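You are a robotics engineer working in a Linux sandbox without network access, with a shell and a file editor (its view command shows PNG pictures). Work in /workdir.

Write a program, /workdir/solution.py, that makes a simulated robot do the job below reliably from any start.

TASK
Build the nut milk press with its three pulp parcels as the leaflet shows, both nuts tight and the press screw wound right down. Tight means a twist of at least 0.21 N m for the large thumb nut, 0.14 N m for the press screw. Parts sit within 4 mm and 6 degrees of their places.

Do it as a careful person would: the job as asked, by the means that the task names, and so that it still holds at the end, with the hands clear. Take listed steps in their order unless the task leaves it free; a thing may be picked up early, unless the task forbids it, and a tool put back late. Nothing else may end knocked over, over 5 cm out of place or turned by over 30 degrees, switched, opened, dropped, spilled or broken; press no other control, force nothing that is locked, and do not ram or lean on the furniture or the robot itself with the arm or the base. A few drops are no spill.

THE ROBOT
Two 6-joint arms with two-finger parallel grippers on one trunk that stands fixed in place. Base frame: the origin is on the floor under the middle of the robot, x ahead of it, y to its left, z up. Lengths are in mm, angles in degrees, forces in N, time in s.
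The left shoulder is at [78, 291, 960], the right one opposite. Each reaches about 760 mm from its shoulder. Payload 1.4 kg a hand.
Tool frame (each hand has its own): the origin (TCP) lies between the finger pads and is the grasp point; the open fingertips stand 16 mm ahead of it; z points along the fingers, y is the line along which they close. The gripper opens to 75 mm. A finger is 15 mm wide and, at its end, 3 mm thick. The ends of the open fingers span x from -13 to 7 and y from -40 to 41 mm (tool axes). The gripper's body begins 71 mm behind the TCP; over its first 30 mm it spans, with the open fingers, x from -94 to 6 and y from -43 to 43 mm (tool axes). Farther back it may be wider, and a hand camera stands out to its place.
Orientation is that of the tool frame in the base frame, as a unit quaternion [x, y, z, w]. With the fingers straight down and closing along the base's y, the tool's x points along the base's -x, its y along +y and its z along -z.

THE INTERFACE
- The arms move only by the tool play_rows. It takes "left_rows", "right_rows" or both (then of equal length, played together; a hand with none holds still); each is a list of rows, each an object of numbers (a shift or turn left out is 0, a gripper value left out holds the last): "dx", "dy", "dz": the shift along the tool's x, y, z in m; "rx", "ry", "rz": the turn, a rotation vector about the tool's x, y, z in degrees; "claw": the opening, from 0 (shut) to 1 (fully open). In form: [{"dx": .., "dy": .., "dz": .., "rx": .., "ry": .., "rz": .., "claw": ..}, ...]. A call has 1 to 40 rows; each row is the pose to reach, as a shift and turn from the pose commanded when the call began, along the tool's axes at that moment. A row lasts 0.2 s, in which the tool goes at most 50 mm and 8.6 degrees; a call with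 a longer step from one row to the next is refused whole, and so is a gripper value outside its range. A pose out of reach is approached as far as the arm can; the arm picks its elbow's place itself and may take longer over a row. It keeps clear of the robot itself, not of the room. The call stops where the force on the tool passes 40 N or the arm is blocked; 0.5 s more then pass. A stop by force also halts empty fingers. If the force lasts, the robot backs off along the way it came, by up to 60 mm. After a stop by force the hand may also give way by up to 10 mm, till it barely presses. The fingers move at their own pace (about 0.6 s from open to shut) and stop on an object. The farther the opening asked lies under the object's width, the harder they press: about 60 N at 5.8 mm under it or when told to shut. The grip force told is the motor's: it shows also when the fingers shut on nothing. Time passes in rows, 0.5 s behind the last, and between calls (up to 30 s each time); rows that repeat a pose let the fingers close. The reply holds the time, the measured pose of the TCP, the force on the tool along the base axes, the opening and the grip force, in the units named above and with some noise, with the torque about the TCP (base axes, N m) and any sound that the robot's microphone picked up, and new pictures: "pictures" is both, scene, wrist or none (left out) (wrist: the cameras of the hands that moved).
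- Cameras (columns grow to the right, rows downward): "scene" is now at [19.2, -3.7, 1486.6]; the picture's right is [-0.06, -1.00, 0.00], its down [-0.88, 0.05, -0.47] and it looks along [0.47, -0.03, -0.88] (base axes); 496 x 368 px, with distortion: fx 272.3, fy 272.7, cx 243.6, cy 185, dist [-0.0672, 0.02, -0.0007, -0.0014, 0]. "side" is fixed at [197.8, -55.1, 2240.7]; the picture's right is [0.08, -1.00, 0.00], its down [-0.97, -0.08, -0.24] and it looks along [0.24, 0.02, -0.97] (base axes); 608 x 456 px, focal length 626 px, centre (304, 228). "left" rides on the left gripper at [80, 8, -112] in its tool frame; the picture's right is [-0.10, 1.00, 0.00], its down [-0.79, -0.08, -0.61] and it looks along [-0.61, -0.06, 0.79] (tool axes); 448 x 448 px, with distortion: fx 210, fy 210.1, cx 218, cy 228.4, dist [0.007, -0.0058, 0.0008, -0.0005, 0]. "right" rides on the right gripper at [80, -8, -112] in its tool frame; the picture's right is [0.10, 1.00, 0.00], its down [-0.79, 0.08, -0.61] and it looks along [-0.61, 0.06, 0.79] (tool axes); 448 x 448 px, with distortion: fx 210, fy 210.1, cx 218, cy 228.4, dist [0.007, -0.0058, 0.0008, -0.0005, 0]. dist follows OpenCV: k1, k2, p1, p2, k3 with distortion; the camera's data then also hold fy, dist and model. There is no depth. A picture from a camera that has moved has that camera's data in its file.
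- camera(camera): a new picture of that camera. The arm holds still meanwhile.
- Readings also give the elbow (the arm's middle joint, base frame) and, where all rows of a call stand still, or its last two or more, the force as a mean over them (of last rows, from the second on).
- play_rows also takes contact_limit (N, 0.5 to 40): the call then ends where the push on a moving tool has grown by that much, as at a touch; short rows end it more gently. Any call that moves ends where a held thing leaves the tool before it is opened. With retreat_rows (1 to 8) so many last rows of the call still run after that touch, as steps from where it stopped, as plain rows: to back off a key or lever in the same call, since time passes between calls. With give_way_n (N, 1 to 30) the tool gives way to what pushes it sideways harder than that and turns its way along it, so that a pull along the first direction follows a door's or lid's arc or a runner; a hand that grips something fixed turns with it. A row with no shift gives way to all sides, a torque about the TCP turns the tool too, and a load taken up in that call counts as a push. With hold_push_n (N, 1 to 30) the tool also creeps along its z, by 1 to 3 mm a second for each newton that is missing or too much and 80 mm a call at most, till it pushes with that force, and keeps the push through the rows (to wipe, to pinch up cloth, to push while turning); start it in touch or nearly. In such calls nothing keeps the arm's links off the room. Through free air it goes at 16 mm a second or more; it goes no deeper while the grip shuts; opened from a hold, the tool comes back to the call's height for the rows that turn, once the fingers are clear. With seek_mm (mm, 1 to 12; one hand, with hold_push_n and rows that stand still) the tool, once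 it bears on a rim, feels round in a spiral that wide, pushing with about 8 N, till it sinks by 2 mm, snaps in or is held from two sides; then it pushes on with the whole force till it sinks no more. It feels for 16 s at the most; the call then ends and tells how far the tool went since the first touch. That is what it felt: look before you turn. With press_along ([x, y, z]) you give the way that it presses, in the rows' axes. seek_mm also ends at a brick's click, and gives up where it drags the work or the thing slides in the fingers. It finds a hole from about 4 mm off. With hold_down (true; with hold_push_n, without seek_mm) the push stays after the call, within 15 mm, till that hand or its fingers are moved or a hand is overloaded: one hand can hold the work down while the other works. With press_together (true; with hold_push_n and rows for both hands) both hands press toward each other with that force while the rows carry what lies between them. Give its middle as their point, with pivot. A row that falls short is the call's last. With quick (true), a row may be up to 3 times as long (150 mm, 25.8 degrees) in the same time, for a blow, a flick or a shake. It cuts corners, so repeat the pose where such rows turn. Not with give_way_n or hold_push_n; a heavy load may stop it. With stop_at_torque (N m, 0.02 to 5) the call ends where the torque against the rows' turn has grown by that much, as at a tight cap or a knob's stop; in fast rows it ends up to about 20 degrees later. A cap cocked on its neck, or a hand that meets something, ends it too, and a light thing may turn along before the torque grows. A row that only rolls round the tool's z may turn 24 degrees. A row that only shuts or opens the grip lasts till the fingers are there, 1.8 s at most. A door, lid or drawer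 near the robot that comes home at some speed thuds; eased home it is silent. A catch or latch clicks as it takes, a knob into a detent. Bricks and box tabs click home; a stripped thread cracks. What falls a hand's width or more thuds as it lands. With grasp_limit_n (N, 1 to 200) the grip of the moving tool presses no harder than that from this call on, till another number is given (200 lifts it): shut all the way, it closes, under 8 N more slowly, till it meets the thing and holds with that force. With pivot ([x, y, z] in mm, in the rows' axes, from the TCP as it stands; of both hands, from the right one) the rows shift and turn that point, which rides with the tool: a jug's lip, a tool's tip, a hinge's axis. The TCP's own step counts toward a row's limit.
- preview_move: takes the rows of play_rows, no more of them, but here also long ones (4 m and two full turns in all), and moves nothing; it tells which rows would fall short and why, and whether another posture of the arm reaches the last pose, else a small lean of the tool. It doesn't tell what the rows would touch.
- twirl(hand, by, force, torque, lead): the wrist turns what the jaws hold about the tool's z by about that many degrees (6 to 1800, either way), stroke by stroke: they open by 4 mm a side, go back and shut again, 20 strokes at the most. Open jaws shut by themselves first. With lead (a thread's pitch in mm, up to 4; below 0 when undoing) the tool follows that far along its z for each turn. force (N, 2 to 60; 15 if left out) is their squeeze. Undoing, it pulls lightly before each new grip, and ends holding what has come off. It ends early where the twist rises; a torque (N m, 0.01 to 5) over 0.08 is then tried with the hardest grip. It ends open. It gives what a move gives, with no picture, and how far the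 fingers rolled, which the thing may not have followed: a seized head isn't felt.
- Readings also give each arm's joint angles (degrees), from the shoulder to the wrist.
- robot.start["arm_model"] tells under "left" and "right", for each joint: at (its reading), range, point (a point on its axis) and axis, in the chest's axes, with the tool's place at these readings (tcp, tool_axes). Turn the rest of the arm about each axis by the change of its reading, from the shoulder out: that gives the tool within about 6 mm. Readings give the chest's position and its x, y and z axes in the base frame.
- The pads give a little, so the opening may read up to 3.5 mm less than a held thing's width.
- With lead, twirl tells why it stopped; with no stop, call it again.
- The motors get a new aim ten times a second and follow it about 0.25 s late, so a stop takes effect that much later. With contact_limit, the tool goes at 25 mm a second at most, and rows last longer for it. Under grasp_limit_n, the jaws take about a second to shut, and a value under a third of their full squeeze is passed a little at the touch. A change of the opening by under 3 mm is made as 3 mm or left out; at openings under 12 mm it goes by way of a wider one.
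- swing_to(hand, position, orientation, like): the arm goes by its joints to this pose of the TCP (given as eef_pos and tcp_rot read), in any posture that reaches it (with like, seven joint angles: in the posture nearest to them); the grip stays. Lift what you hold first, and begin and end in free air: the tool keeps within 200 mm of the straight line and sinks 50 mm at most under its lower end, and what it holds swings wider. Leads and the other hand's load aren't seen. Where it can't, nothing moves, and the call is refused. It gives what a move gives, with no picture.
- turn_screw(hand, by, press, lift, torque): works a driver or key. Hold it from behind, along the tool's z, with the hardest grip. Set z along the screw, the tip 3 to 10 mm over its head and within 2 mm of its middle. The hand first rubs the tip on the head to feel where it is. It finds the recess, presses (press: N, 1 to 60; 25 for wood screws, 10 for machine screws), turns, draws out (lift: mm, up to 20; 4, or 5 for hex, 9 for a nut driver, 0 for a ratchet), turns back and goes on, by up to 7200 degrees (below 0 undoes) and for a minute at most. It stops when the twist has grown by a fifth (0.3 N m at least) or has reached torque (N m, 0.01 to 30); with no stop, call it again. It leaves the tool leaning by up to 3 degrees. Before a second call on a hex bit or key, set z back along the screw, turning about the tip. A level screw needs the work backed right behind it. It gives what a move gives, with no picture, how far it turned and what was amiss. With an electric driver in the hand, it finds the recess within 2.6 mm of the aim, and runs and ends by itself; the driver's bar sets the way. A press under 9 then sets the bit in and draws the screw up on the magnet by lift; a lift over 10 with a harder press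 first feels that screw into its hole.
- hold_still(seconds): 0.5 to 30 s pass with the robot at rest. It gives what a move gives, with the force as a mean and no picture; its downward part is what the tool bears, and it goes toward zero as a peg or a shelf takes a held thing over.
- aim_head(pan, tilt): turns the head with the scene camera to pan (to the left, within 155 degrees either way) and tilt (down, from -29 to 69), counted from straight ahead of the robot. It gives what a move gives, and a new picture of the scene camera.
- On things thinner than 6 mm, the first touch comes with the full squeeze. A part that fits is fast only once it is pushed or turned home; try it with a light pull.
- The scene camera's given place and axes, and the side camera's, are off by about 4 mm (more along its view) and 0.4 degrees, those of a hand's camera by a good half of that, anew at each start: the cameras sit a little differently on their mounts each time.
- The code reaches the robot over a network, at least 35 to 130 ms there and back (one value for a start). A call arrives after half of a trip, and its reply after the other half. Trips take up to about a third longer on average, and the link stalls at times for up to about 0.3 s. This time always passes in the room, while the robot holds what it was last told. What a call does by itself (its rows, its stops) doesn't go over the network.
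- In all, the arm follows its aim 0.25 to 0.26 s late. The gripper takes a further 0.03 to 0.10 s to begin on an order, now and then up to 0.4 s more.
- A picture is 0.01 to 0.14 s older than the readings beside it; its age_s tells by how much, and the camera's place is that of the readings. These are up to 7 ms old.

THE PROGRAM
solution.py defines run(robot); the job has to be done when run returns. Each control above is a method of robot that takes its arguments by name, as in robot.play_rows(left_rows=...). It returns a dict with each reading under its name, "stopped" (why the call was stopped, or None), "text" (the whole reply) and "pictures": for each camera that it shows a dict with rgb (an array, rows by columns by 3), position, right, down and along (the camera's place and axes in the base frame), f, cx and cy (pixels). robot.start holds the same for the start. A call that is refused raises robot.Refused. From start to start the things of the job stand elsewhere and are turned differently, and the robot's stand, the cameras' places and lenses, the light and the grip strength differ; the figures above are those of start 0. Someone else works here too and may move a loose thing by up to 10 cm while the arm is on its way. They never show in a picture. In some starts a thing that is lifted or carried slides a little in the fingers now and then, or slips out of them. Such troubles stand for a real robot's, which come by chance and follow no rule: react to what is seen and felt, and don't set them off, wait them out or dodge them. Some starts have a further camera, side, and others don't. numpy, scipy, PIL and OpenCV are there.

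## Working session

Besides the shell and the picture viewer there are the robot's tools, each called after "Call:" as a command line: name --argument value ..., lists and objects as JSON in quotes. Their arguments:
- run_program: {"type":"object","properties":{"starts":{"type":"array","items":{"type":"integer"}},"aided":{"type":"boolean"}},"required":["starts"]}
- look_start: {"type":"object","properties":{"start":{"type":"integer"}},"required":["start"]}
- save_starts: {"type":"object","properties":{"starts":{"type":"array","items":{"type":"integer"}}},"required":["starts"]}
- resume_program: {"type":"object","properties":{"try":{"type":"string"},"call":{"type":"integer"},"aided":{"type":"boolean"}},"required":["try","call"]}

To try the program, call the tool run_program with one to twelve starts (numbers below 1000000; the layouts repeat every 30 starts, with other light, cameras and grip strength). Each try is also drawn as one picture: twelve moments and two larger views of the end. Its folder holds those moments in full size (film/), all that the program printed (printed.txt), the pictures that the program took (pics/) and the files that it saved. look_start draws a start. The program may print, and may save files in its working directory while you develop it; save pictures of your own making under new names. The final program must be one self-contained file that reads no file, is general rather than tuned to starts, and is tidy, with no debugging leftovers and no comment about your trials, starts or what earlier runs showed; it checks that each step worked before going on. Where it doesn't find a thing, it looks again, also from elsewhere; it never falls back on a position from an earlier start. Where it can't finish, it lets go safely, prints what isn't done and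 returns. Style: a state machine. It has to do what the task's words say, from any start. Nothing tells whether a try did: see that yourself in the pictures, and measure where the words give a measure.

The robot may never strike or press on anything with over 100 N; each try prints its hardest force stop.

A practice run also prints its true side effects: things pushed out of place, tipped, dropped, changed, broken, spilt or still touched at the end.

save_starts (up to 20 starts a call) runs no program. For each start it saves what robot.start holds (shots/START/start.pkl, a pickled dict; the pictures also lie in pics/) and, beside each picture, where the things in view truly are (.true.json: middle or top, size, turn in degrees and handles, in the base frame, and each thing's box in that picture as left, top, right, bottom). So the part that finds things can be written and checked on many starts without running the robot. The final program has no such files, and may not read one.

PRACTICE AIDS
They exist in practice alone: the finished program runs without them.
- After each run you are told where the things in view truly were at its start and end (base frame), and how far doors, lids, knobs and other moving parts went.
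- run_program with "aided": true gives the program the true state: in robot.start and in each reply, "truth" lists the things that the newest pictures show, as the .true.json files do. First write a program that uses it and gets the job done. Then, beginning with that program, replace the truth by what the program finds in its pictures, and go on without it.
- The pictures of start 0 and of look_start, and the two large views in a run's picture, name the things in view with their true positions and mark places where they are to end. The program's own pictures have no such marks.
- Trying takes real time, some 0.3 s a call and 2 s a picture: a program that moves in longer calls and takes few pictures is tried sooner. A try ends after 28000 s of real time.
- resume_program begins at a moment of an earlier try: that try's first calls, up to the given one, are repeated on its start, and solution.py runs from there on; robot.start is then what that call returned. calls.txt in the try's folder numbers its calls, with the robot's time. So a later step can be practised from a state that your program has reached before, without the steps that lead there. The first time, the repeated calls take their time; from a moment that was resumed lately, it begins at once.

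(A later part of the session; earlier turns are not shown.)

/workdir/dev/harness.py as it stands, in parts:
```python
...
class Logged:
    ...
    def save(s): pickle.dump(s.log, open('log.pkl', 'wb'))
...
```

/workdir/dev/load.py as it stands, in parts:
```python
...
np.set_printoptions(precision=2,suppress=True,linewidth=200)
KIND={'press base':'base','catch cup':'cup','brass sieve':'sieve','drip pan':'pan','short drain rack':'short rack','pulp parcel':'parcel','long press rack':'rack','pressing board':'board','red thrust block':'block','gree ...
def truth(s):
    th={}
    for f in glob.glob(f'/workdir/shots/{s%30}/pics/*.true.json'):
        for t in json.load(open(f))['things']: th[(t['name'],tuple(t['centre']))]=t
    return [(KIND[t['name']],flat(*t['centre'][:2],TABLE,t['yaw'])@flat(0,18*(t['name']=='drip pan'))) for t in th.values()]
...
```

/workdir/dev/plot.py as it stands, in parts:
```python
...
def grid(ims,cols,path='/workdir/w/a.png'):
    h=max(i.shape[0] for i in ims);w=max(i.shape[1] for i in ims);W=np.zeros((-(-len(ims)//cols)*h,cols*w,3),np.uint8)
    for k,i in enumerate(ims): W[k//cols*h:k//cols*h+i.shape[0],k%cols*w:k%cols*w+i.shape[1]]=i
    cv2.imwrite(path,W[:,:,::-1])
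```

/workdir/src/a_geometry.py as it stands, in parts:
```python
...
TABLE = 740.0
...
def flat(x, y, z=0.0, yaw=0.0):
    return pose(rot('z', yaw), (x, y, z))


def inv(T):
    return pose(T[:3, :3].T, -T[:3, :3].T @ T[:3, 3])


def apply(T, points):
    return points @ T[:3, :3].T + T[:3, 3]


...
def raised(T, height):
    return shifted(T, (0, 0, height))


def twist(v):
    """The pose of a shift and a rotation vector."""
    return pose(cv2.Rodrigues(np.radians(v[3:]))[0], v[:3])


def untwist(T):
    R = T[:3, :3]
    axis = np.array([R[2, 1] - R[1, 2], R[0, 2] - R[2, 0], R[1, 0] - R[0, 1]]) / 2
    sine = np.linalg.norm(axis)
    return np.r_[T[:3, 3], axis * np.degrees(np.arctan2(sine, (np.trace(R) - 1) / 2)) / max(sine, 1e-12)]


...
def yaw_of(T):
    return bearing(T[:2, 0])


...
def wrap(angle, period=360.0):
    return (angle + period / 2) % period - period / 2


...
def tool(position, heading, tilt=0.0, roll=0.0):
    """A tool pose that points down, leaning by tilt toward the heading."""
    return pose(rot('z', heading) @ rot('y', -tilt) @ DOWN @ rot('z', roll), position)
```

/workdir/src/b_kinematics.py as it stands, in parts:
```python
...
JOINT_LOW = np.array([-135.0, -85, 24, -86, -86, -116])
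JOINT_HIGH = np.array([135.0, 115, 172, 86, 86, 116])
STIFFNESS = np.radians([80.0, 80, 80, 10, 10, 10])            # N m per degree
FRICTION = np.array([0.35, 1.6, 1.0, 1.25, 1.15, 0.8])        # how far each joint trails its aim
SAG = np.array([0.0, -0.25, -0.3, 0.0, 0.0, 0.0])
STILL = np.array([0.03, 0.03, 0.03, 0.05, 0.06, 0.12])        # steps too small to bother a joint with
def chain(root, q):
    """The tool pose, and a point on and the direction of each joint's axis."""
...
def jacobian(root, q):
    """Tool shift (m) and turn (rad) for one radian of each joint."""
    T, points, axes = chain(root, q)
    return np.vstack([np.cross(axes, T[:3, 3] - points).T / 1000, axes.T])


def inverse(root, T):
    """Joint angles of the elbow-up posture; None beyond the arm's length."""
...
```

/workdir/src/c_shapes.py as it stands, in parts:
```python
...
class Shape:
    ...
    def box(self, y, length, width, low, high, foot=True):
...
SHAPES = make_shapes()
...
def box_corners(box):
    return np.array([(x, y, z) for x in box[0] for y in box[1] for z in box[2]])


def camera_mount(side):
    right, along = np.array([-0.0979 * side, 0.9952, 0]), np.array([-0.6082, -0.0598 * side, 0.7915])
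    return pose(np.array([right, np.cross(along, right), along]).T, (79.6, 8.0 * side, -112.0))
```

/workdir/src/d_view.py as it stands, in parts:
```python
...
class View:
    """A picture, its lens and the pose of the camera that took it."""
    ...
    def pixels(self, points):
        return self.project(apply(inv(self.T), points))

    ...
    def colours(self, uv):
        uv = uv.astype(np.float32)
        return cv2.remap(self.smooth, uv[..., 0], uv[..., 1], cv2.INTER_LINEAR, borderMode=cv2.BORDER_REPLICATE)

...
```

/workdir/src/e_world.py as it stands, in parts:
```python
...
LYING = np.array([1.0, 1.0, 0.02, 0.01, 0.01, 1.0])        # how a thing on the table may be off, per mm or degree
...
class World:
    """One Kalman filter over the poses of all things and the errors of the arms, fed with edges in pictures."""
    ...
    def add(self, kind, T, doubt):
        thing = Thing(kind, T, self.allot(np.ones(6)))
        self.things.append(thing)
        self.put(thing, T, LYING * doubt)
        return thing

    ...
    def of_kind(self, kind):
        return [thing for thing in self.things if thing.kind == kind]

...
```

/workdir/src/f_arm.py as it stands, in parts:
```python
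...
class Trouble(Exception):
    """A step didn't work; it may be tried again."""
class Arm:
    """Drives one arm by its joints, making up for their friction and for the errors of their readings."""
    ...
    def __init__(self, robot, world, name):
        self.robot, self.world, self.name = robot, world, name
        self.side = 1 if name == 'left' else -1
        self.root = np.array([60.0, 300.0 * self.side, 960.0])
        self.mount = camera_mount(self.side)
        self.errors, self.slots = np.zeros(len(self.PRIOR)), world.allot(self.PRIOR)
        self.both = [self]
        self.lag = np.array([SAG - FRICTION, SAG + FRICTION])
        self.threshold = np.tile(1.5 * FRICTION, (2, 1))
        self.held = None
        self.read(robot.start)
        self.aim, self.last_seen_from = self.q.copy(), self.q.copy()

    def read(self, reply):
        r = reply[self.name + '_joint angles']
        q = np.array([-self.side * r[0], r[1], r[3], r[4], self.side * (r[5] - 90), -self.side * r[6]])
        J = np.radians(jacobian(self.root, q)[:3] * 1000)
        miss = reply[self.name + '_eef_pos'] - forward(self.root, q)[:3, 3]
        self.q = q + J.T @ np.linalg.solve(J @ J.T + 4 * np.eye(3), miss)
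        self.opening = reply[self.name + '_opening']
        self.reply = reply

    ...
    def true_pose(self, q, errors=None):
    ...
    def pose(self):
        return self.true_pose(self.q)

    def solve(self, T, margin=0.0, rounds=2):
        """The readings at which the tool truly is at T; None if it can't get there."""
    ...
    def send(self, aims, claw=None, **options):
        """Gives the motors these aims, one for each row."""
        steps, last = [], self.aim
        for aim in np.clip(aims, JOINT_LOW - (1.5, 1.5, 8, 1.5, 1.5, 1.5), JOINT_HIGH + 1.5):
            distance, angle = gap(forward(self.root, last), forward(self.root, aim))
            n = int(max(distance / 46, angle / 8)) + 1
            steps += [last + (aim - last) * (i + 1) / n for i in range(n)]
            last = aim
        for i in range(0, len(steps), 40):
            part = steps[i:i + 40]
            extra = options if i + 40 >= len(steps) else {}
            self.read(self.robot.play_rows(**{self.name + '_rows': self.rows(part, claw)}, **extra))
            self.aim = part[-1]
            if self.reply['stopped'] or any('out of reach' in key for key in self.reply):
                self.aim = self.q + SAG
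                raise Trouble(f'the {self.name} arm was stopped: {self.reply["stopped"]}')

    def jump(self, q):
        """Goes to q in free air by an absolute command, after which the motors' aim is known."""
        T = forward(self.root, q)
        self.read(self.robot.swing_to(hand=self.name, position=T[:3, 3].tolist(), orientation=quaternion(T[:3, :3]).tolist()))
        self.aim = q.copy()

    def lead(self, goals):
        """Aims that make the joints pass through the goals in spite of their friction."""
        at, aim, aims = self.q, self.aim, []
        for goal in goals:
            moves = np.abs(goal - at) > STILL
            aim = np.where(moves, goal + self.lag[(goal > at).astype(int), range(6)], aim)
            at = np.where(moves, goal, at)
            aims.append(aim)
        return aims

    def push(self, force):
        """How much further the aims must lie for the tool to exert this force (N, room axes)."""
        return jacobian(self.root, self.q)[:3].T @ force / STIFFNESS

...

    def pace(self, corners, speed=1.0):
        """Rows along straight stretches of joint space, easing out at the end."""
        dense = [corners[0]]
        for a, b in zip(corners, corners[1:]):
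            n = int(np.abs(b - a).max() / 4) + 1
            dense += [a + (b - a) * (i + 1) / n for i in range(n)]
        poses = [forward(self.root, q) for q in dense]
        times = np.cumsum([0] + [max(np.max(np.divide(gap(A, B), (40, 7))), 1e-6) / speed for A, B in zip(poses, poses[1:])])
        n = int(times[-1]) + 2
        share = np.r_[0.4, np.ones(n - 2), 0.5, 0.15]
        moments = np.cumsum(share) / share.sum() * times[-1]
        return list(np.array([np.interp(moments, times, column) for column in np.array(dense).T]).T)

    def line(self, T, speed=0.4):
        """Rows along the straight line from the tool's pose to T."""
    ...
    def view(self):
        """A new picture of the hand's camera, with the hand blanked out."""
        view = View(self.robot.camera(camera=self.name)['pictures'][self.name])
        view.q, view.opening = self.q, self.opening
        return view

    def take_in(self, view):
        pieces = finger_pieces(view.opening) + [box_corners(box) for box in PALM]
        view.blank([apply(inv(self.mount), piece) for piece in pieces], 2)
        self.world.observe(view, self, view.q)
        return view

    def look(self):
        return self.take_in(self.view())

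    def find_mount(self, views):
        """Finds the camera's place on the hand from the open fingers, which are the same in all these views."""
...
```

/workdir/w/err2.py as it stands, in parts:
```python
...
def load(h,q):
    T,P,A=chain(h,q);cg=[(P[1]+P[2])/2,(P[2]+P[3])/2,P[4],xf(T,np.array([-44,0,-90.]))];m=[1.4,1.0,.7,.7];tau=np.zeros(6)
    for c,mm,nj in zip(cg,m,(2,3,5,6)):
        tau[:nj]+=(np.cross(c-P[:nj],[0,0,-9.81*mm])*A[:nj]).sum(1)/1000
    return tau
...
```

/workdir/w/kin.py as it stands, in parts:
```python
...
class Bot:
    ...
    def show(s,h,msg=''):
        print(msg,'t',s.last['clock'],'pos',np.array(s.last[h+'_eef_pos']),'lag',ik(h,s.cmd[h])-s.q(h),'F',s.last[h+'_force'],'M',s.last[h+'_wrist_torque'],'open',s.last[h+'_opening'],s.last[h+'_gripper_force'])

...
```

```bash
cd /workdir
cat >> dev/load.py <<'E'
def views_of(run,arms):
    L=pickle.load(open(f'/workdir/runs/{run}/log.pkl','rb'));V=[]
    for name,kw,rep in L[1:]:
        if 'left_joint angles' in rep:
            for a in arms.values(): a.read(rep)
        for c,p in (rep.get('pictures') or {}).items():
            if c in arms: v=View(p);v.q=arms[c].q;v.opening=arms[c].opening;v.arm=arms[c];v.T0=v.T;V.append(v)
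    return V
def fresh(s):
    class R: start=pickle.load(open(f'/workdir/shots/{s%30}/start.pkl','rb'))
    W=World();arms={n:Arm(R,W,n) for n in('left','right')}
    for a in arms.values(): a.both=list(arms.values())
    return W,arms
E
cat > dev/t_back2.py <<'E'
exec(open('/workdir/dev/load.py').read())
W,arms=fresh(2);a=arms['left'];V=views_of('010_start62',arms)
for k,T in truth(2): W.add(k,T,1)
a.find_mount(V[:5])
for v in V[:5]: a.take_in(v)
Arm.PRIOR[-6:]=[2,2,2,.6,.6,.6]
prev=V[4]
for v in V[5:]:
    a.last_seen_from=v.q+20;a.take_in(v)
    A,B=prev.T@inv(a.mount),v.T@inv(a.mount);d=np.r_[(B[:3,3]-A[:3,3])/1000,np.radians(A[:3,:3]@untwist(inv(A)@B)[3:])]
    qa,qb=[inverse(a.root,u.T0@inv(camera_mount(1))) for u in (prev,v)]
    dq=np.degrees(np.linalg.solve(jacobian(a.root,v.q),d));E=untwist(inv(a.true_pose(v.q,a.errors*np.r_[np.ones(24),np.zeros(6)]))@B)
    print('read',v.q-prev.q,'cam-read',(qb-qa)-(v.q-prev.q),'left over',E);prev=v
E
python dev/t_back2.py
```

```text
read [ 2.33 -0.01  0.   -0.09 -0.04 -0.01] cam-read [-0.03  0.04 -0.07  0.08  0.01 -0.01] left over [ 0.42 -0.47  0.51  0.14 -0.2   0.15]
read [-0.95  0.05 -0.1   0.06 -0.07  0.01] cam-read [ 0.03 -0.12  0.13 -0.05  0.02  0.06] left over [ 0.76  1.18  0.67  0.14 -0.32  0.03]
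read [-1.24 -0.02 -0.02 -0.01 -0.02 -0.01] cam-read [-0.01  0.04 -0.03  0.03  0.   -0.03] left over [ 0.84  1.33  0.45  0.15 -0.23  0.1 ]
read [ 0.8  -0.04  0.01  0.03  0.    0.  ] cam-read [ 0.01  0.02 -0.04 -0.04  0.03  0.04] left over [ 0.46  0.57  0.72  0.17 -0.32  0.25]
read [-0.08  2.63  0.01 -0.01  0.01  0.  ] cam-read [ 0.    0.02  0.01  0.03 -0.03 -0.02] left over [ 0.35  0.87  0.49  0.15 -0.23  0.22]
read [ 0.01 -1.25 -0.09 -0.03 -0.1   0.  ] cam-read [-0.04 -0.05  0.04  0.    0.01  0.  ] left over [ 0.65  0.95  0.52  0.03 -0.11  0.18]
read [-0.1  -1.9  -0.01 -0.01  0.1  -0.  ] cam-read [ 0.01  0.02 -0.03  0.   -0.02 -0.06] left over [ 0.64  1.21  0.31  0.14 -0.15  0.1 ]
read [ 0.09  1.37 -0.02 -0.   -0.01 -0.  ] cam-read [-0.02  0.01 -0.04  0.04  0.01  0.06] left over [ 0.52  0.73  0.26  0.12 -0.15  0.19]
read [ 0.05 -0.03  2.79  0.01  0.03  0.01] cam-read [ 0.02 -0.   -0.03  0.03 -0.05 -0.03] left over [ 0.25  0.27  0.1   0.07 -0.04  0.22]
read [-0.09 -0.05 -0.86 -0.   -0.05 -0.01] cam-read [-0.01  0.01  0.08 -0.06  0.08 -0.01] left over [ 0.36  0.73  0.22  0.02 -0.02  0.14]
read [-0.09  0.04 -1.2  -0.04  0.01  0.  ] cam-read [ 0.01 -0.04 -0.02  0.04 -0.03  0.  ] left over [ 0.48  1.02  0.1   0.02 -0.08  0.03]
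read [ 0.02 -0.03  1.03  0.05  0.01  0.  ] cam-read [-0.04  0.03  0.02 -0.05 -0.02 -0.05] left over [ 0.25  0.63  0.04  0.   -0.01  0.05]
read [ 0.03  0.   -0.    2.5   0.02  0.01] cam-read [ 0.04 -0.03  0.01 -0.02 -0.01  0.05] left over [-0.46  0.23 -0.1  -0.05 -0.02  0.08]
read [ 0.17 -0.05 -0.03 -0.78 -0.12 -0.01] cam-read [-0.02  0.05  0.    0.01  0.04  0.02] left over [ 0.02 -0.23  0.07 -0.15  0.13  0.23]
read [-0.01  0.03  0.   -1.22  0.09 -0.  ] cam-read [ 0.07 -0.03  0.   -0.01 -0.09  0.02] left over [ 0.14 -0.32 -0.07 -0.01  0.05  0.22]
read [-0.04 -0.04  0.03  0.25  0.03  0.01] cam-read [-0.04  0.07 -0.05  0.01  0.06 -0.04] left over [-0.08 -0.22  0.04  0.01  0.04  0.16]
read [ 0.08  0.03 -0.02 -0.03  2.29 -0.  ] cam-read [ 0.   -0.06 -0.    0.03  0.    0.03] left over [ 0.18 -0.47 -0.18 -0.04 -0.04  0.22]
read [-0.08 -0.02 -0.02 -0.   -0.79  0.  ] cam-read [ 0.02  0.01  0.   -0.01  0.01 -0.01] left over [ 0.32  0.11 -0.08 -0.11 -0.04  0.13]
read [ 0.01  0.01  0.01  0.   -1.25 -0.01] cam-read [ 0.02 -0.01  0.02 -0.04 -0.    0.02] left over [ 0.11 -0.01 -0.15 -0.15 -0.01  0.14]
read [-0.14 -0.02 -0.02  0.    0.94  0.01] cam-read [-0.05  0.03 -0.03  0.05 -0.02 -0.06] left over [ 0.16  0.14 -0.14  0.02  0.02  0.  ]
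read [-0.    0.04 -0.04  0.02 -0.    2.5 ] cam-read [ 0.01 -0.06  0.02  0.01 -0.03  0.06] left over [ 0.13  0.25 -0.2  -0.   -0.02  0.03]
read [-0.03 -0.01 -0.01 -0.   -0.02 -1.3 ] cam-read [ 0.01  0.01 -0.02  0.    0.   -0.  ] left over [ 0.22  0.48 -0.08  0.02 -0.06  0.01]
read [-0.01 -0.03 -0.02 -0.   -0.01 -1.7 ] cam-read [-0.05  0.03  0.01 -0.02  0.05 -0.11] left over [ 0.17  0.22 -0.06 -0.01 -0.01 -0.05]
read [ 0.08  0.   -0.   -0.    0.05  1.01] cam-read [ 0.04 -0.01  0.01 -0.02 -0.08  0.05] left over [ 0.01 -0.41 -0.17  0.    0.02  0.01]
read [-0.03 -0.01 -0.    0.1  -0.02 -0.1 ] cam-read [-0.01 -0.01 -0.01  0.01  0.02  0.08] left over [-0.29 -0.28 -0.25 -0.04  0.03  0.07]
read [ 0.    0.   -0.02  0.08  0.    0.  ] cam-read [-0.01  0.   -0.02 -0.01  0.01  0.01] left over [-0.32 -0.35 -0.25 -0.06  0.04  0.05]
read [ 0.07  0.    0.01  0.2  -0.02  0.09] cam-read [ 0.06 -0.03  0.05 -0.01  0.02 -0.07] left over [ 0.13 -0.34 -0.2  -0.01 -0.03  0.06]
read [ 0.14 -0.01 -0.01 -0.   -0.08  0.01] cam-read [ 0.    0.01 -0.01 -0.01  0.04  0.01] left over [ 0.17 -0.78 -0.11 -0.08 -0.02  0.18]
read [ 0.01 -0.06  0.04 -0.2   0.01  0.  ] cam-read [-0.02  0.04 -0.02  0.04 -0.01  0.01] left over [ 0.03 -1.02 -0.16 -0.12  0.14  0.15]
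read [ 0.06  0.04 -0.04 -0.16 -0.02 -0.01] cam-read [-0.05  0.   -0.03  0.02  0.02 -0.  ] left over [ 0.27 -1.06 -0.21 -0.12  0.07  0.23]
read [-0.03 -0.06  0.02 -0.24 -0.02 -0.  ] cam-read [ 0.04 -0.02  0.02  0.01 -0.01 -0.01] left over [ 0.12 -0.63  0.05 -0.09  0.    0.21]
read [-0.04  0.03 -0.04  0.54  0.03  0.01] cam-read [ 0.04  0.03 -0.   -0.01 -0.01  0.03] left over [ 0.11 -0.73 -0.13 -0.11  0.07  0.13]
read [-0.01  0.02 -0.03  0.45  0.1  -0.  ] cam-read [-0.04 -0.04 -0.01  0.02 -0.07 -0.06] left over [-0.18 -0.9  -0.22 -0.01  0.    0.12]
read [-0.01  0.01 -0.02 -0.02  0.19 -0.  ] cam-read [-0.01  0.03  0.04 -0.06  0.05  0.01] left over [ 0.14 -0.55 -0.13  0.   -0.08  0.12]
read [ 0.03  0.01 -0.01 -0.01  0.12  0.  ] cam-read [ 0.   -0.03 -0.01  0.04  0.   -0.01] left over [ 0.07 -0.86 -0.32 -0.04 -0.02  0.12]
read [-0.01 -0.02  0.02 -0.06  0.29 -0.  ] cam-read [-0.02  0.01 -0.05  0.06 -0.07 -0.01] left over [ 0.19 -0.91 -0.37  0.04 -0.02  0.11]
read [ 0.07 -0.01 -0.01 -0.   -0.22 -0.  ] cam-read [ 0.01  0.03  0.02 -0.05  0.03  0.04] left over [ 0.16 -0.98 -0.32 -0.1   0.01  0.17]
read [-0.13  0.   -0.01 -0.02 -0.22 -0.  ] cam-read [ 0.1  -0.03 -0.01  0.02  0.02  0.05] left over [ 0.38 -0.07 -0.19 -0.1  -0.02  0.05]
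read [-0.02 -0.01  0.01  0.01 -0.21 -0.  ] cam-read [-0.04 -0.    0.02 -0.02 -0.02 -0.03] left over [ 0.13 -0.1  -0.24 -0.09 -0.    0.03]
read [-0.04 -0.04  0.    0.03 -0.26  0.01] cam-read [-0.03  0.04 -0.01 -0.06  0.05 -0.04] left over [ 0.07  0.1  -0.18 -0.16  0.01 -0.03]
read [ 0.08 -0.01 -0.03  0.07  0.19 -0.  ] cam-read [-0.04  0.01  0.01  0.   -0.01  0.01] left over [-0.2  -0.61 -0.07 -0.09  0.01  0.04]
read [ 0.02  0.04 -0.01 -0.04  0.31  0.  ] cam-read [ 0.04 -0.05  0.02  0.01  0.    0.  ] left over [ 0.01 -0.64 -0.29 -0.06 -0.03  0.06]
```

```bash
cd /workdir
python - <<'E'
s=open('src/b_kinematics.py').read()
s=s.replace("STILL = ","PLAY = np.array([0.11, 0, 0, 0, 0.05, 0])                     # half the slack between a motor and its link\nSTILL = ")
open('src/b_kinematics.py','w').write(s)
s=open('src/f_arm.py').read()
s=s.replace("""        self.lag = np.array([SAG - FRICTION, SAG + FRICTION])
""","""        self.friction, self.sag = FRICTION.copy(), SAG.copy()
""")
s=s.replace("""        self.held = None
        self.read(robot.start)""","""        self.held, self.q = None, np.zeros(6)
        self.read(robot.start)""")
s=s.replace("""        self.q = q + J.T @ np.linalg.solve(J @ J.T + 4 * np.eye(3), miss)
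""","""        q += J.T @ np.linalg.solve(J @ J.T + 4 * np.eye(3), miss)
        self.q = np.clip(self.q, q - PLAY, q + PLAY)
""")
a=s.index("    def lead(self");b=s.index("    def pace(self")
s=s[:a]+'''    def push(self, force, q=None):
        """How much further the aims must lie for the tool to exert this force (N, room axes)."""
        return jacobian(self.root, self.q if q is None else q)[:3].T @ force / STIFFNESS

    def balance(self, q):
        """The aims that hold the arm and its load at q without leaning on the friction."""
        return q + self.sag + (self.push((0, 0, PARTS[self.held.kind].weight), q) if self.held else 0)

    def lead(self, goals):
        """Aims that make the joints pass through the goals in spite of their friction, and each joint's last way."""
        at, aim, way, aims = self.q, self.aim, np.zeros(6), []
        for goal in goals:
            moves = np.abs(goal - at) > STILL + PLAY
            way = np.where(moves, np.sign(goal - at), way)
            aim = np.where(moves, self.balance(goal) + way * self.friction, aim)
            at = np.where(moves, goal, at)
            aims.append(aim)
        return aims, way

    def follow(self, goals, claw=None, free=False, **options):
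        """Passes through the goals. Where it ends in free air, what it misses by refines friction and sag."""
        aims, way = self.lead(goals)
        travelled = np.abs(goals[-1] - goals[max(0, len(goals) - 6)]) > 1
        self.send(aims + aims[-1:], claw, **options)
        if free:
            miss = np.clip(goals[-1] - self.q, -0.8, 0.8) * travelled
            self.sag += 0.12 * miss
            self.friction = np.clip(self.friction + 0.12 * miss * way, 0.5 * FRICTION, 1.7 * FRICTION)

    def relax(self, claw=None, rows=1, **options):
        """Puts every aim in the middle of its joint's friction, so that nothing creeps or presses."""
        self.send([self.balance(self.q)] * rows, claw, **options)

    def pulse(self, change):
        """Moves joints by less than they slip when pulled steadily."""
        before, middle, way = self.q, self.balance(self.q), (change > 0).astype(int)
        moves = np.abs(change) > STILL
        size = moves * np.sign(change) * (self.threshold[way, range(6)] + np.abs(change) / self.PULSE_GAIN)
        self.send([middle + size, middle + moves * change])
        missing = np.clip((change - (self.q - before)) * np.sign(change), -0.5, 0.3) / self.PULSE_GAIN
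        self.threshold[way, range(6)] += 0.6 * moves * missing
        self.threshold = np.clip(self.threshold, FRICTION, 2.5 * FRICTION)

'''+s[b:]
s=s.replace("self.aim = self.q + SAG","self.aim = self.balance(self.q)")
s=s.replace("""[box_corners(box) for box in PALM]""","""[box_corners(box) + (0, 0, 6) for box in PALM]""")
open('src/f_arm.py','w').write(s)
E
cat > src/g_plan.py <<'E'


# ------------------------------------------------------------------ keeping clear, and choosing grasps

class Hold:
    """A way to pinch a part: at (x, y), the jaws moving across the given directions, the tips down to low."""

    def __init__(self, x, y, directions, width, low, high, cost=0.0, final=True):
        self.x, self.y, self.directions, self.width, self.low, self.high = x, y, directions, width, low, high
        self.cost, self.final = cost, final        # final: good enough for setting it on the press


class Part:
    def __init__(self, weight, squeeze, holds):
        self.weight, self.squeeze, self.holds = weight, squeeze, holds


def along(places, width, low, high):
    return [Hold(x, 0, [0], width, low, high, abs(x) / 2, abs(x) <= 40) for x in sorted({*places, *np.negative(places)})]


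def around(width, low, high):
    return [Hold(0, 0, [0], width, low, high)]


PARTS = {
    'cup': Part(0.4, 20, around(55, 20, 36)),
    'sieve': Part(0.4, 20, around(57, 13, 24)),
    'pan': Part(1.5, 200, [Hold(0, -62, [90, 270], 20, 1, 11)]
                + [Hold(x, y, [90, 270], 2, 4, 17, 30, False) for x in (-69, 69) for y in (-30, 0, 30)]
                + [Hold(x, y, [0, 180], 2, 4, 17, 30, False) for x in (-40, 40) for y in (-47, 47)]),
    'short rack': Part(0.4, 200, along([0, 15, 30, 50], 56, 1, 10)),
    'parcel': Part(0.6, 6, along([0, 12, 25], 52, 2.5, 16)),
    'rack': Part(0.5, 200, along([0, 10, 20, 35, 60, 85], 56, 0.5, 8)),
    'board': Part(1.0, 200, along([0, 10, 20, 35, 60, 85], 56, 1, 11) + [Hold(0, 0, range(0, 180, 15), 45, 11, 16, 45, False)]),
    'block': Part(0.2, 30, around(36, 7, 16)),
    'bar': Part(1.5, 200, along([0, 20, 40, 70], 34, 2, 14)),
    'collar': Part(0.2, 30, around(22, 1, 8)),
    'nut': Part(0.5, 30, around(30, 5.5, 15)),
    'screw': Part(0.5, 30, around(44, 36, 50)),
}
TILTS = (0, 8, -8, 15, -15, 22, -22, 30, -30, 38, 45, 50, 55)


class Grasp:
    """The tool's pose in a part's frame, leaning about the line along which the jaws close."""

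    def __init__(self, hold, direction, tilt):
        self.hold, self.tilt = hold, tilt
        self.opening = min(75, hold.width + 22)
        self.cost = hold.cost + abs(tilt) / 3 + (tilt / 10) ** 2
        R = tool((0, 0, 0), direction, tilt)[:3, :3]
        pad = R @ (-1.5, 0, 16 - (hold.high - hold.low) / 2)
        lowest = min((R @ (x, 0, 16))[2] for x in FINGER[0, 1:3])
        self.T = pose(R, (hold.x - pad[0], hold.y - pad[1], hold.low - lowest))


GRASPS = {kind: sorted((Grasp(hold, direction, tilt) for hold in part.holds for direction in hold.directions for tilt in TILTS),
                       key=lambda grasp: grasp.cost) for kind, part in PARTS.items()}


def turns(kind, T):
    """The poses that look the same as T."""
    return [T @ flat(0, 0, 0, yaw) for yaw in np.arange(0, 360, SHAPES[kind].period or 15)]


def grid_in(box, step):
    axes = [np.linspace(low, high, int((high - low) / step) + 2) for low, high in box]
    points = np.array(np.meshgrid(*axes)).reshape(3, -1).T
    return points[((points == box[:, 0]) | (points == box[:, 1])).any(1)]


def finger_points():
    points = []
    for z in np.r_[16:-20:-3, -20:-68:-6]:
        x0, x1, thick = (np.interp(-z, -FINGER[:, 0], column) for column in FINGER[:, 1:].T)
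        points += [(x, y, z) for x in np.linspace(x0, x1, int((x1 - x0) / 7) + 2) for y in np.linspace(0, thick, int(thick / 12) + 2)]
    return np.array(points)


class Obstacles:
    """Height maps of the scene, widened by several margins."""
    CELL, CORNER, CELLS = 2.0, np.array([-300.0, -1000.0]), (700, 1050)
    FINGER = finger_points()
    CAMERA = grid_in(np.array([[-12, 12], [-12, 12], [-22, 2]], float), 11)
    PALM = np.vstack([grid_in(PALM[0], 10), grid_in(np.array([[-10, 70], [-8, 8], [-130, -118]], float), 10)])

    def __init__(self, world, without=(), extra=()):
        self.prisms = [(box_corners([(-300, 135), (-450, 450), (0,)])[:, :2], 895.0)]
        for shape, T in [(thing.shape, thing.T) for thing in world.things if not thing.arm and thing not in without] + list(extra):
            rim = np.array([(np.cos(a), np.sin(a), 0) for a in np.arange(16) * np.pi / 8])
            solids = [box_corners(box) for box in shape.boxes]
            solids += [np.vstack([rim * outer + (x, y, z) for z in (low, high)]) for x, y, _, outer, low, high in shape.tubes]
            self.prisms += [(apply(T, solid)[:, :2], apply(T, solid)[:, 2].max()) for solid in solids]
        self.prisms.sort(key=lambda prism: prism[1])
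        self.maps = {}

    def heights(self, points, margin):
        if margin not in self.maps:
            heights = self.maps[margin] = np.full(self.CELLS, TABLE, np.float32)
            for outline, top in self.prisms:
                hull = cv2.convexHull(np.round((outline - self.CORNER)[:, ::-1] / self.CELL * 16).astype(np.int32))
                cv2.fillConvexPoly(heights, hull, float(top), shift=4)
                cv2.polylines(heights, [hull], True, float(top), max(1, int(2 * margin / self.CELL)), shift=4)
        i = np.clip(np.round((points[:, :2] - self.CORNER) / self.CELL), 0, np.subtract(self.CELLS, 1)).astype(int)
        return self.maps[margin][i[:, 0], i[:, 1]]

    def above(self, points, margin, clearance):
        return (points[:, 2] >= self.heights(points, margin) + clearance).all()

    def allow(self, arm, q, opening, roomy=False, load=None, T=None):
        """Whether hand and forearm are clear at q. With roomy, by enough for travelling, and so is the load."""
        T = arm.true_pose(q) if T is None else T
        half = self.FINGER + (0, opening / 2, 0)
        if not self.above(apply(T, np.vstack([half, half * (1, -1, 1)])), *((12, 14) if roomy else (2, -1))):
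            return False
        if not self.above(apply(T, np.vstack([self.PALM, apply(arm.mount, self.CAMERA)])), *((14, 14) if roomy else (4, 3))):
            return False
        if load and not self.above(apply(T @ load.T, load.shape.points[::2]), 12, 14):
            return False
        _, points, axes = chain(arm.root, q)
        balls = [points[2] + (points[3] - points[2]) * share for share in np.linspace(0, 1, 8)]
        balls += [points[4], points[4] - 58 * axes[4], apply(T, np.array([-44, 0, -128.0]))]
        return self.above(np.array(balls), *((46, 46) if roomy else (36, 34)))


def strain(q):
    """A cost that grows near the joints' limits."""
    room = np.minimum(q - JOINT_LOW, JOINT_HIGH - q)
    return np.sum(np.maximum(0, (5, 5, 20, 8, 12, 16) - room) ** 2) / 20 + abs(q[5]) / 30 + abs(q[4]) / 10


def best_pose(arm, obstacles, grasp, places, rise):
    """The cost and the best of these poses of a part at which the arm can hold it so and lift it straight up."""
    options = []
    for T in places:
        q = arm.solve(T @ grasp.T, 2, rounds=1)
        if q is not None:
            options.append((strain(q), q, T))
    for cost, q, T in sorted(options, key=lambda option: option[0]):
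        if obstacles.allow(arm, q, grasp.opening, T=T @ grasp.T):
            high = arm.solve(raised(T @ grasp.T, rise), 1, rounds=1)
            if high is not None:
                return max(cost, strain(high) / 2), T
    return None


def route(arm, obstacles, goal, opening):
    """Corners in joint space that lead to the goal: up from both ends, drawn in as far as needed, and across."""
    tucked = inverse(arm.root, tool(arm.root + (290, 0, 85), 0, 12))

    def passable(a, b):
        n = int(np.max(np.abs(b - a) / (2.5, 2.5, 3, 5, 6, 8))) + 1
        return all(obstacles.allow(arm, a + (b - a) * i / n, opening, True, arm.held) for i in range(n + 1))

    def exits(q):
        found, climb = [], [q]
        for height in range(0, 260, 20):
            if height:
                top = arm.solve(raised(arm.true_pose(q), height), rounds=1)
                if top is None:
                    break
                climb = climb + [top]
            if obstacles.allow(arm, climb[-1], opening, True, arm.held) and height % 40 == 0 or not found:
                for share in (0, 0.3, 0.6, 1):
                    inner = climb[-1] + share * (tucked - climb[-1]) * (0, 1, 1, 1, 1, 0)
                    if not passable(climb[-1], inner):
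                        break
                    found.append((height + 300 * share, climb + [inner]))
        return found or [(1000, climb + [climb[-1] + (tucked - climb[-1]) * (0, 1, 1, 1, 1, 0)])]

    if passable(arm.q, goal):
        return [arm.q, goal]
    pairs = [(a + b, out, back) for (a, out) in exits(arm.q) for (b, back) in [*exits(goal)]] if False else None
    outs, backs = exits(arm.q), exits(goal)
    for _, out, back in sorted(((a + b, out, back) for a, out in outs for b, back in backs), key=lambda pair: pair[0]):
        if passable(out[-1], back[-1]):
            return out + back[::-1]
    raise Trouble(f'no way for the {arm.name} arm')
E
sed -i '/if False else None/d' src/g_plan.py
cat > src/h_skills.py <<'E'


# ------------------------------------------------------------------ picking and placing

HOVER = 40.0


def note(*words):
    print(*words, flush=True)


class Hands:
    """What the two arms can do with the things in the world."""

    def __init__(self, robot):
        self.robot, self.world = robot, World()
        self.left, self.right = (Arm(robot, self.world, name) for name in ('left', 'right'))
        self.left.both = self.right.both = [self.left, self.right]

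    def travel(self, arm, T, opening=None):
        goal = arm.solve(T)
        if goal is None:
            raise Trouble(f'out of the {arm.name} arm\'s reach')
        corners = route(arm, Obstacles(self.world), goal, max(arm.opening, opening or 0))
        arm.follow(arm.pace(corners), opening, free=True)

    def plan(self, arm, thing, targets, rise, final=True):
        """The cheapest grasp for carrying the thing to one of the targets, with both poses of the thing."""
        obstacles, best = Obstacles(self.world, [thing]), None
        for grasp in GRASPS[thing.kind]:
            if best and grasp.cost >= best[0]:
                break
            if grasp.hold.final or not final:
                start = best_pose(arm, obstacles, grasp, turns(thing.kind, thing.T), HOVER)
                end = start and best_pose(arm, obstacles, grasp, targets, rise)
                if end and (not best or grasp.cost + start[0] + end[0] < best[0]):
                    best = grasp.cost + start[0] + end[0], grasp, start[1], end[1]
        return best and best[1:]

    def pick(self, arm, thing, grasp, start):
        thing.T = start
        self.world.put(thing, start, LYING * 2)
        self.travel(arm, raised(start @ grasp.T, HOVER), grasp.opening)
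        arm.look()
        if (thing.quality or 0) < 0.45:
            raise Trouble(f'the {thing.kind} is not where it was')
        target = thing.T @ grasp.T
        arm.follow(arm.line(raised(target, 8)), free=True)
        arm.follow(arm.line(target, 0.15))
        note('   at grasp', untwist(inv(target) @ arm.pose))
        part = PARTS[thing.kind]
        arm.relax(0, 2, grasp_limit_n=part.squeeze)
        note('   closed', arm.opening, arm.reply[arm.name + '_gripper_force'])
        if abs(arm.opening - grasp.hold.width) > 5:
            raise Trouble(f'the jaws missed the {thing.kind}')
        T = inv(arm.pose) @ thing.T
        T = twist(np.r_[0, 0, 0, -untwist(T @ grasp.T)[3:] * (1, 0, bool(thing.shape.period))]) @ T
        T[1, 3] -= apply(T, np.array([grasp.hold.x, grasp.hold.y, (grasp.hold.low + grasp.hold.high) / 2]))[1]
        self.world.put(thing, T, [1.2, 1.2, 1.0, 1, 1, 1], arm)
        arm.held, arm.grasp = thing, grasp
        arm.follow(arm.line(raised(arm.pose, HOVER + 24 * (thing.kind == 'screw'))))
        arm.relax()
        arm.look()
        note('   lifted', thing.quality, untwist(inv(T) @ thing.T), 'z', thing.place[2, 3] - TABLE)

    def release(self, arm, rise):
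        thing = arm.held
        T = thing.place
        arm.held = None
        arm.relax()
        arm.relax(min(75, arm.grasp.hold.width + 16), 2)
        self.world.put(thing, T, [1.5, 1.5, 1.5, 1.5, 1.5, 1.5])
        arm.follow(arm.line(raised(arm.pose, rise)))
        arm.look()

    def put(self, arm, target):
        thing = arm.held
        self.travel(arm, raised(target @ inv(thing.T), HOVER))
        arm.follow(arm.line(raised(target @ inv(thing.T), 5)), free=True)
        arm.follow(arm.line(raised(target @ inv(thing.T), -3), 0.15))
        self.release(arm, HOVER)
        self.world.put(thing, flat(*thing.T[:2, 3], TABLE, yaw_of(thing.T)), LYING * 2)

    def correction(self, arm, target):
        """Turns of the shoulder and the wrist that would bring the held thing's origin and heading to the target."""
        place = arm.held.place
        _, points, axes = chain(arm.root, arm.q)
        J = np.vstack([np.radians(np.cross(axes, place[:3, 3] - points)).T, axes[:, 2]])
        miss = np.r_[target[:3, 3] - place[:3, 3], wrap(yaw_of(target) - yaw_of(place))]
        joints = [1, 3, 4, 5] if arm.held.shape.period else [1, 3, 4]
        change = np.zeros(6)
        change[joints] = np.linalg.solve(J[:len(joints), joints], miss[:len(joints)])
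        wrist = J[:, 3:] @ change[3:]
        return change, np.hypot(*wrist[:2]) + abs(np.radians(wrist[3])) * arm.held.shape.size[0] / 2 * (len(joints) - 3)

    def align(self, arm, target, tolerance):
        """Trims the wrist until lowering the shoulder alone would land the held thing on the target."""
        for _ in range(8):
            change, miss = self.correction(arm, target)
            note('     miss %.2f' % miss, change)
            if miss < tolerance:
                break
            arm.pulse(change * (0, 0, 0, 1, 1, 1))
E
cat > dev/t_phys.py <<'E'
SEAT = {'cup': (0, -60, 14), 'sieve': (0, -60, 38), 'pan': (0, 28, 68), 'short rack': (0, 28, 70)}
TRUTH2 = [('base', 437, 300, -99), ('cup', 256, 125, 0), ('sieve', 227, 7, 0), ('pan', 556, 78, -90), ('short rack', 706, 18, 17), ('parcel', 362, 115, 13), ('rack', 381, 622, 93), ('parcel', 385, 32, 2), ('rack', 463, 566, -89), ('parcel', 326, -162, -92),
          ('board', 566, 580, 86), ('block', 192, 518, 0), ('bar', 281, 640, 95), ('collar', 455, -86, 0), ('collar', 394, -63, 0), ('nut', 299, -14, 0), ('holder', 306, 340, 0)]
def setup(R):
    H = Hands(R); W = H.world
    for k, x, y, yaw in TRUTH2 + EXTRA: W.add(k, flat(x, y, TABLE, yaw), 2)
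    for a in (H.right, H.left):
        a.jump(inverse(a.root, at(a, 230, a.q[0], 1030, 10))); V = []
        if a.side < 0: H.left.jump(inverse(H.left.root, at(H.left, 230, H.left.q[0], 1030, 10)))
        for r, head, z, tilt, roll in [(300, -25, 1000, 8, 0), (290, 10, 1000, 5, 30), (300, 45, 1000, 8, -25), (450, 5, 1030, 25, -15)]:
            a.follow(a.pace([a.q, inverse(a.root, at(a, r, -head * a.side, z, tilt, -roll * a.side))]), free=True); V.append(a.view())
        a.find_mount(V)
        for v in V: a.take_in(v)
        if a.side < 0: a.follow(a.pace([a.q, inverse(a.root, at(a, 230, -50, 1030, 10))]), free=True)
    return H
def seat(H, a, thing, local, entry, rise):
    base = H.world.of_kind('base')[0]
    grasp, start, end = H.plan(a, thing, turns(thing.kind, base.T @ flat(*local)), rise)
    note(thing.kind, 'tilt', grasp.tilt, 'hold', grasp.hold.x, grasp.hold.y, 't', a.reply['clock'])
    local = inv(base.T) @ end
    H.pick(a, thing, grasp, start)
    H.travel(a, raised(end @ inv(thing.T), rise)); a.look()
    for lip in entry:
        a.follow(a.line(raised(base.T @ local @ inv(thing.T), lip + 4)), free=True); a.relax(); a.look()
        note('   hover', thing.quality, untwist(inv(base.T @ local) @ thing.place))
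        H.align(a, raised(base.T @ local, lip), .4); a.look()
        H.align(a, raised(base.T @ local, lip), .4)
        ch, _ = H.correction(a, raised(base.T @ local, lip - 4)); ch *= (0, 1, 0, 0, 0, 0)
        a.follow([a.q + ch * k for k in (.1, .4, .7, 1)])
        note('   lowered', untwist(inv(base.T @ local) @ thing.place), 'lip', lip)
    a.follow(a.line(raised(base.T @ local @ inv(thing.T), -3), .2))
    note('   down', untwist(inv(base.T @ local) @ thing.place), a.reply['left_force']); a.look()
    note('   seen', thing.quality, untwist(inv(base.T @ local) @ thing.place))
    H.release(a, HOVER); thing.fitted = True
    note('   left', thing.quality, untwist(inv(base.T @ local) @ thing.place))
EXTRA = [('screw', 250, 375, 0)]
def run(robot):
    R = Logged(robot)
    try:
        H = setup(R); W = H.world; a = H.left
        for t in W.things: note(t.kind, t.T[:2, 3], yaw_of(t.T))
        seat(H, a, W.of_kind('cup')[0], SEAT['cup'], [4], 40)
        seat(H, a, W.of_kind('sieve')[0], SEAT['sieve'], [12], 40)
        seat(H, a, W.of_kind('pan')[0], SEAT['pan'], [7], 40)
    except Exception: traceback.print_exc()
    R.save()
E
cat > dev/t_x.py <<'E'
exec(open('/workdir/dev/load.py').read())
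st=pickle.load(open('/workdir/shots/2/start.pkl','rb'))
W,arms=fresh(2);a=arms['left'];V=views_of('010_start62',arms)
for k,T in truth(2): W.add(k,T,1)
a.find_mount(V[:5])
for v in V[:5]: a.take_in(v)
ims=[]
for v,z in ((V[0],790),(V[1],755),(V[3],790),(V[4],790)):
    x,y=np.meshgrid(np.arange(500,150,-1.),np.arange(500,-200,-1.),indexing='ij');uv=v.pixels(np.c_[x.ravel(),y.ravel(),x.ravel()*0+z]).reshape(*x.shape,2)
    im=np.clip(v.colours(uv)*1.5,0,255).astype(np.uint8)
    for k in range(0,700,50): cv2.line(im,(k,0),(k,350),(0,100,255));cv2.line(im,(0,k),(700,k),(0,100,255));cv2.putText(im,str(500-k),(k,10),0,.35,(255,255,0));cv2.putText(im,str(500-k),(0,k),0,.35,(255,255,0))
    ims.append(im)
grid(ims,2)
E
python dev/t_x.py
```

```text
(no output)
```

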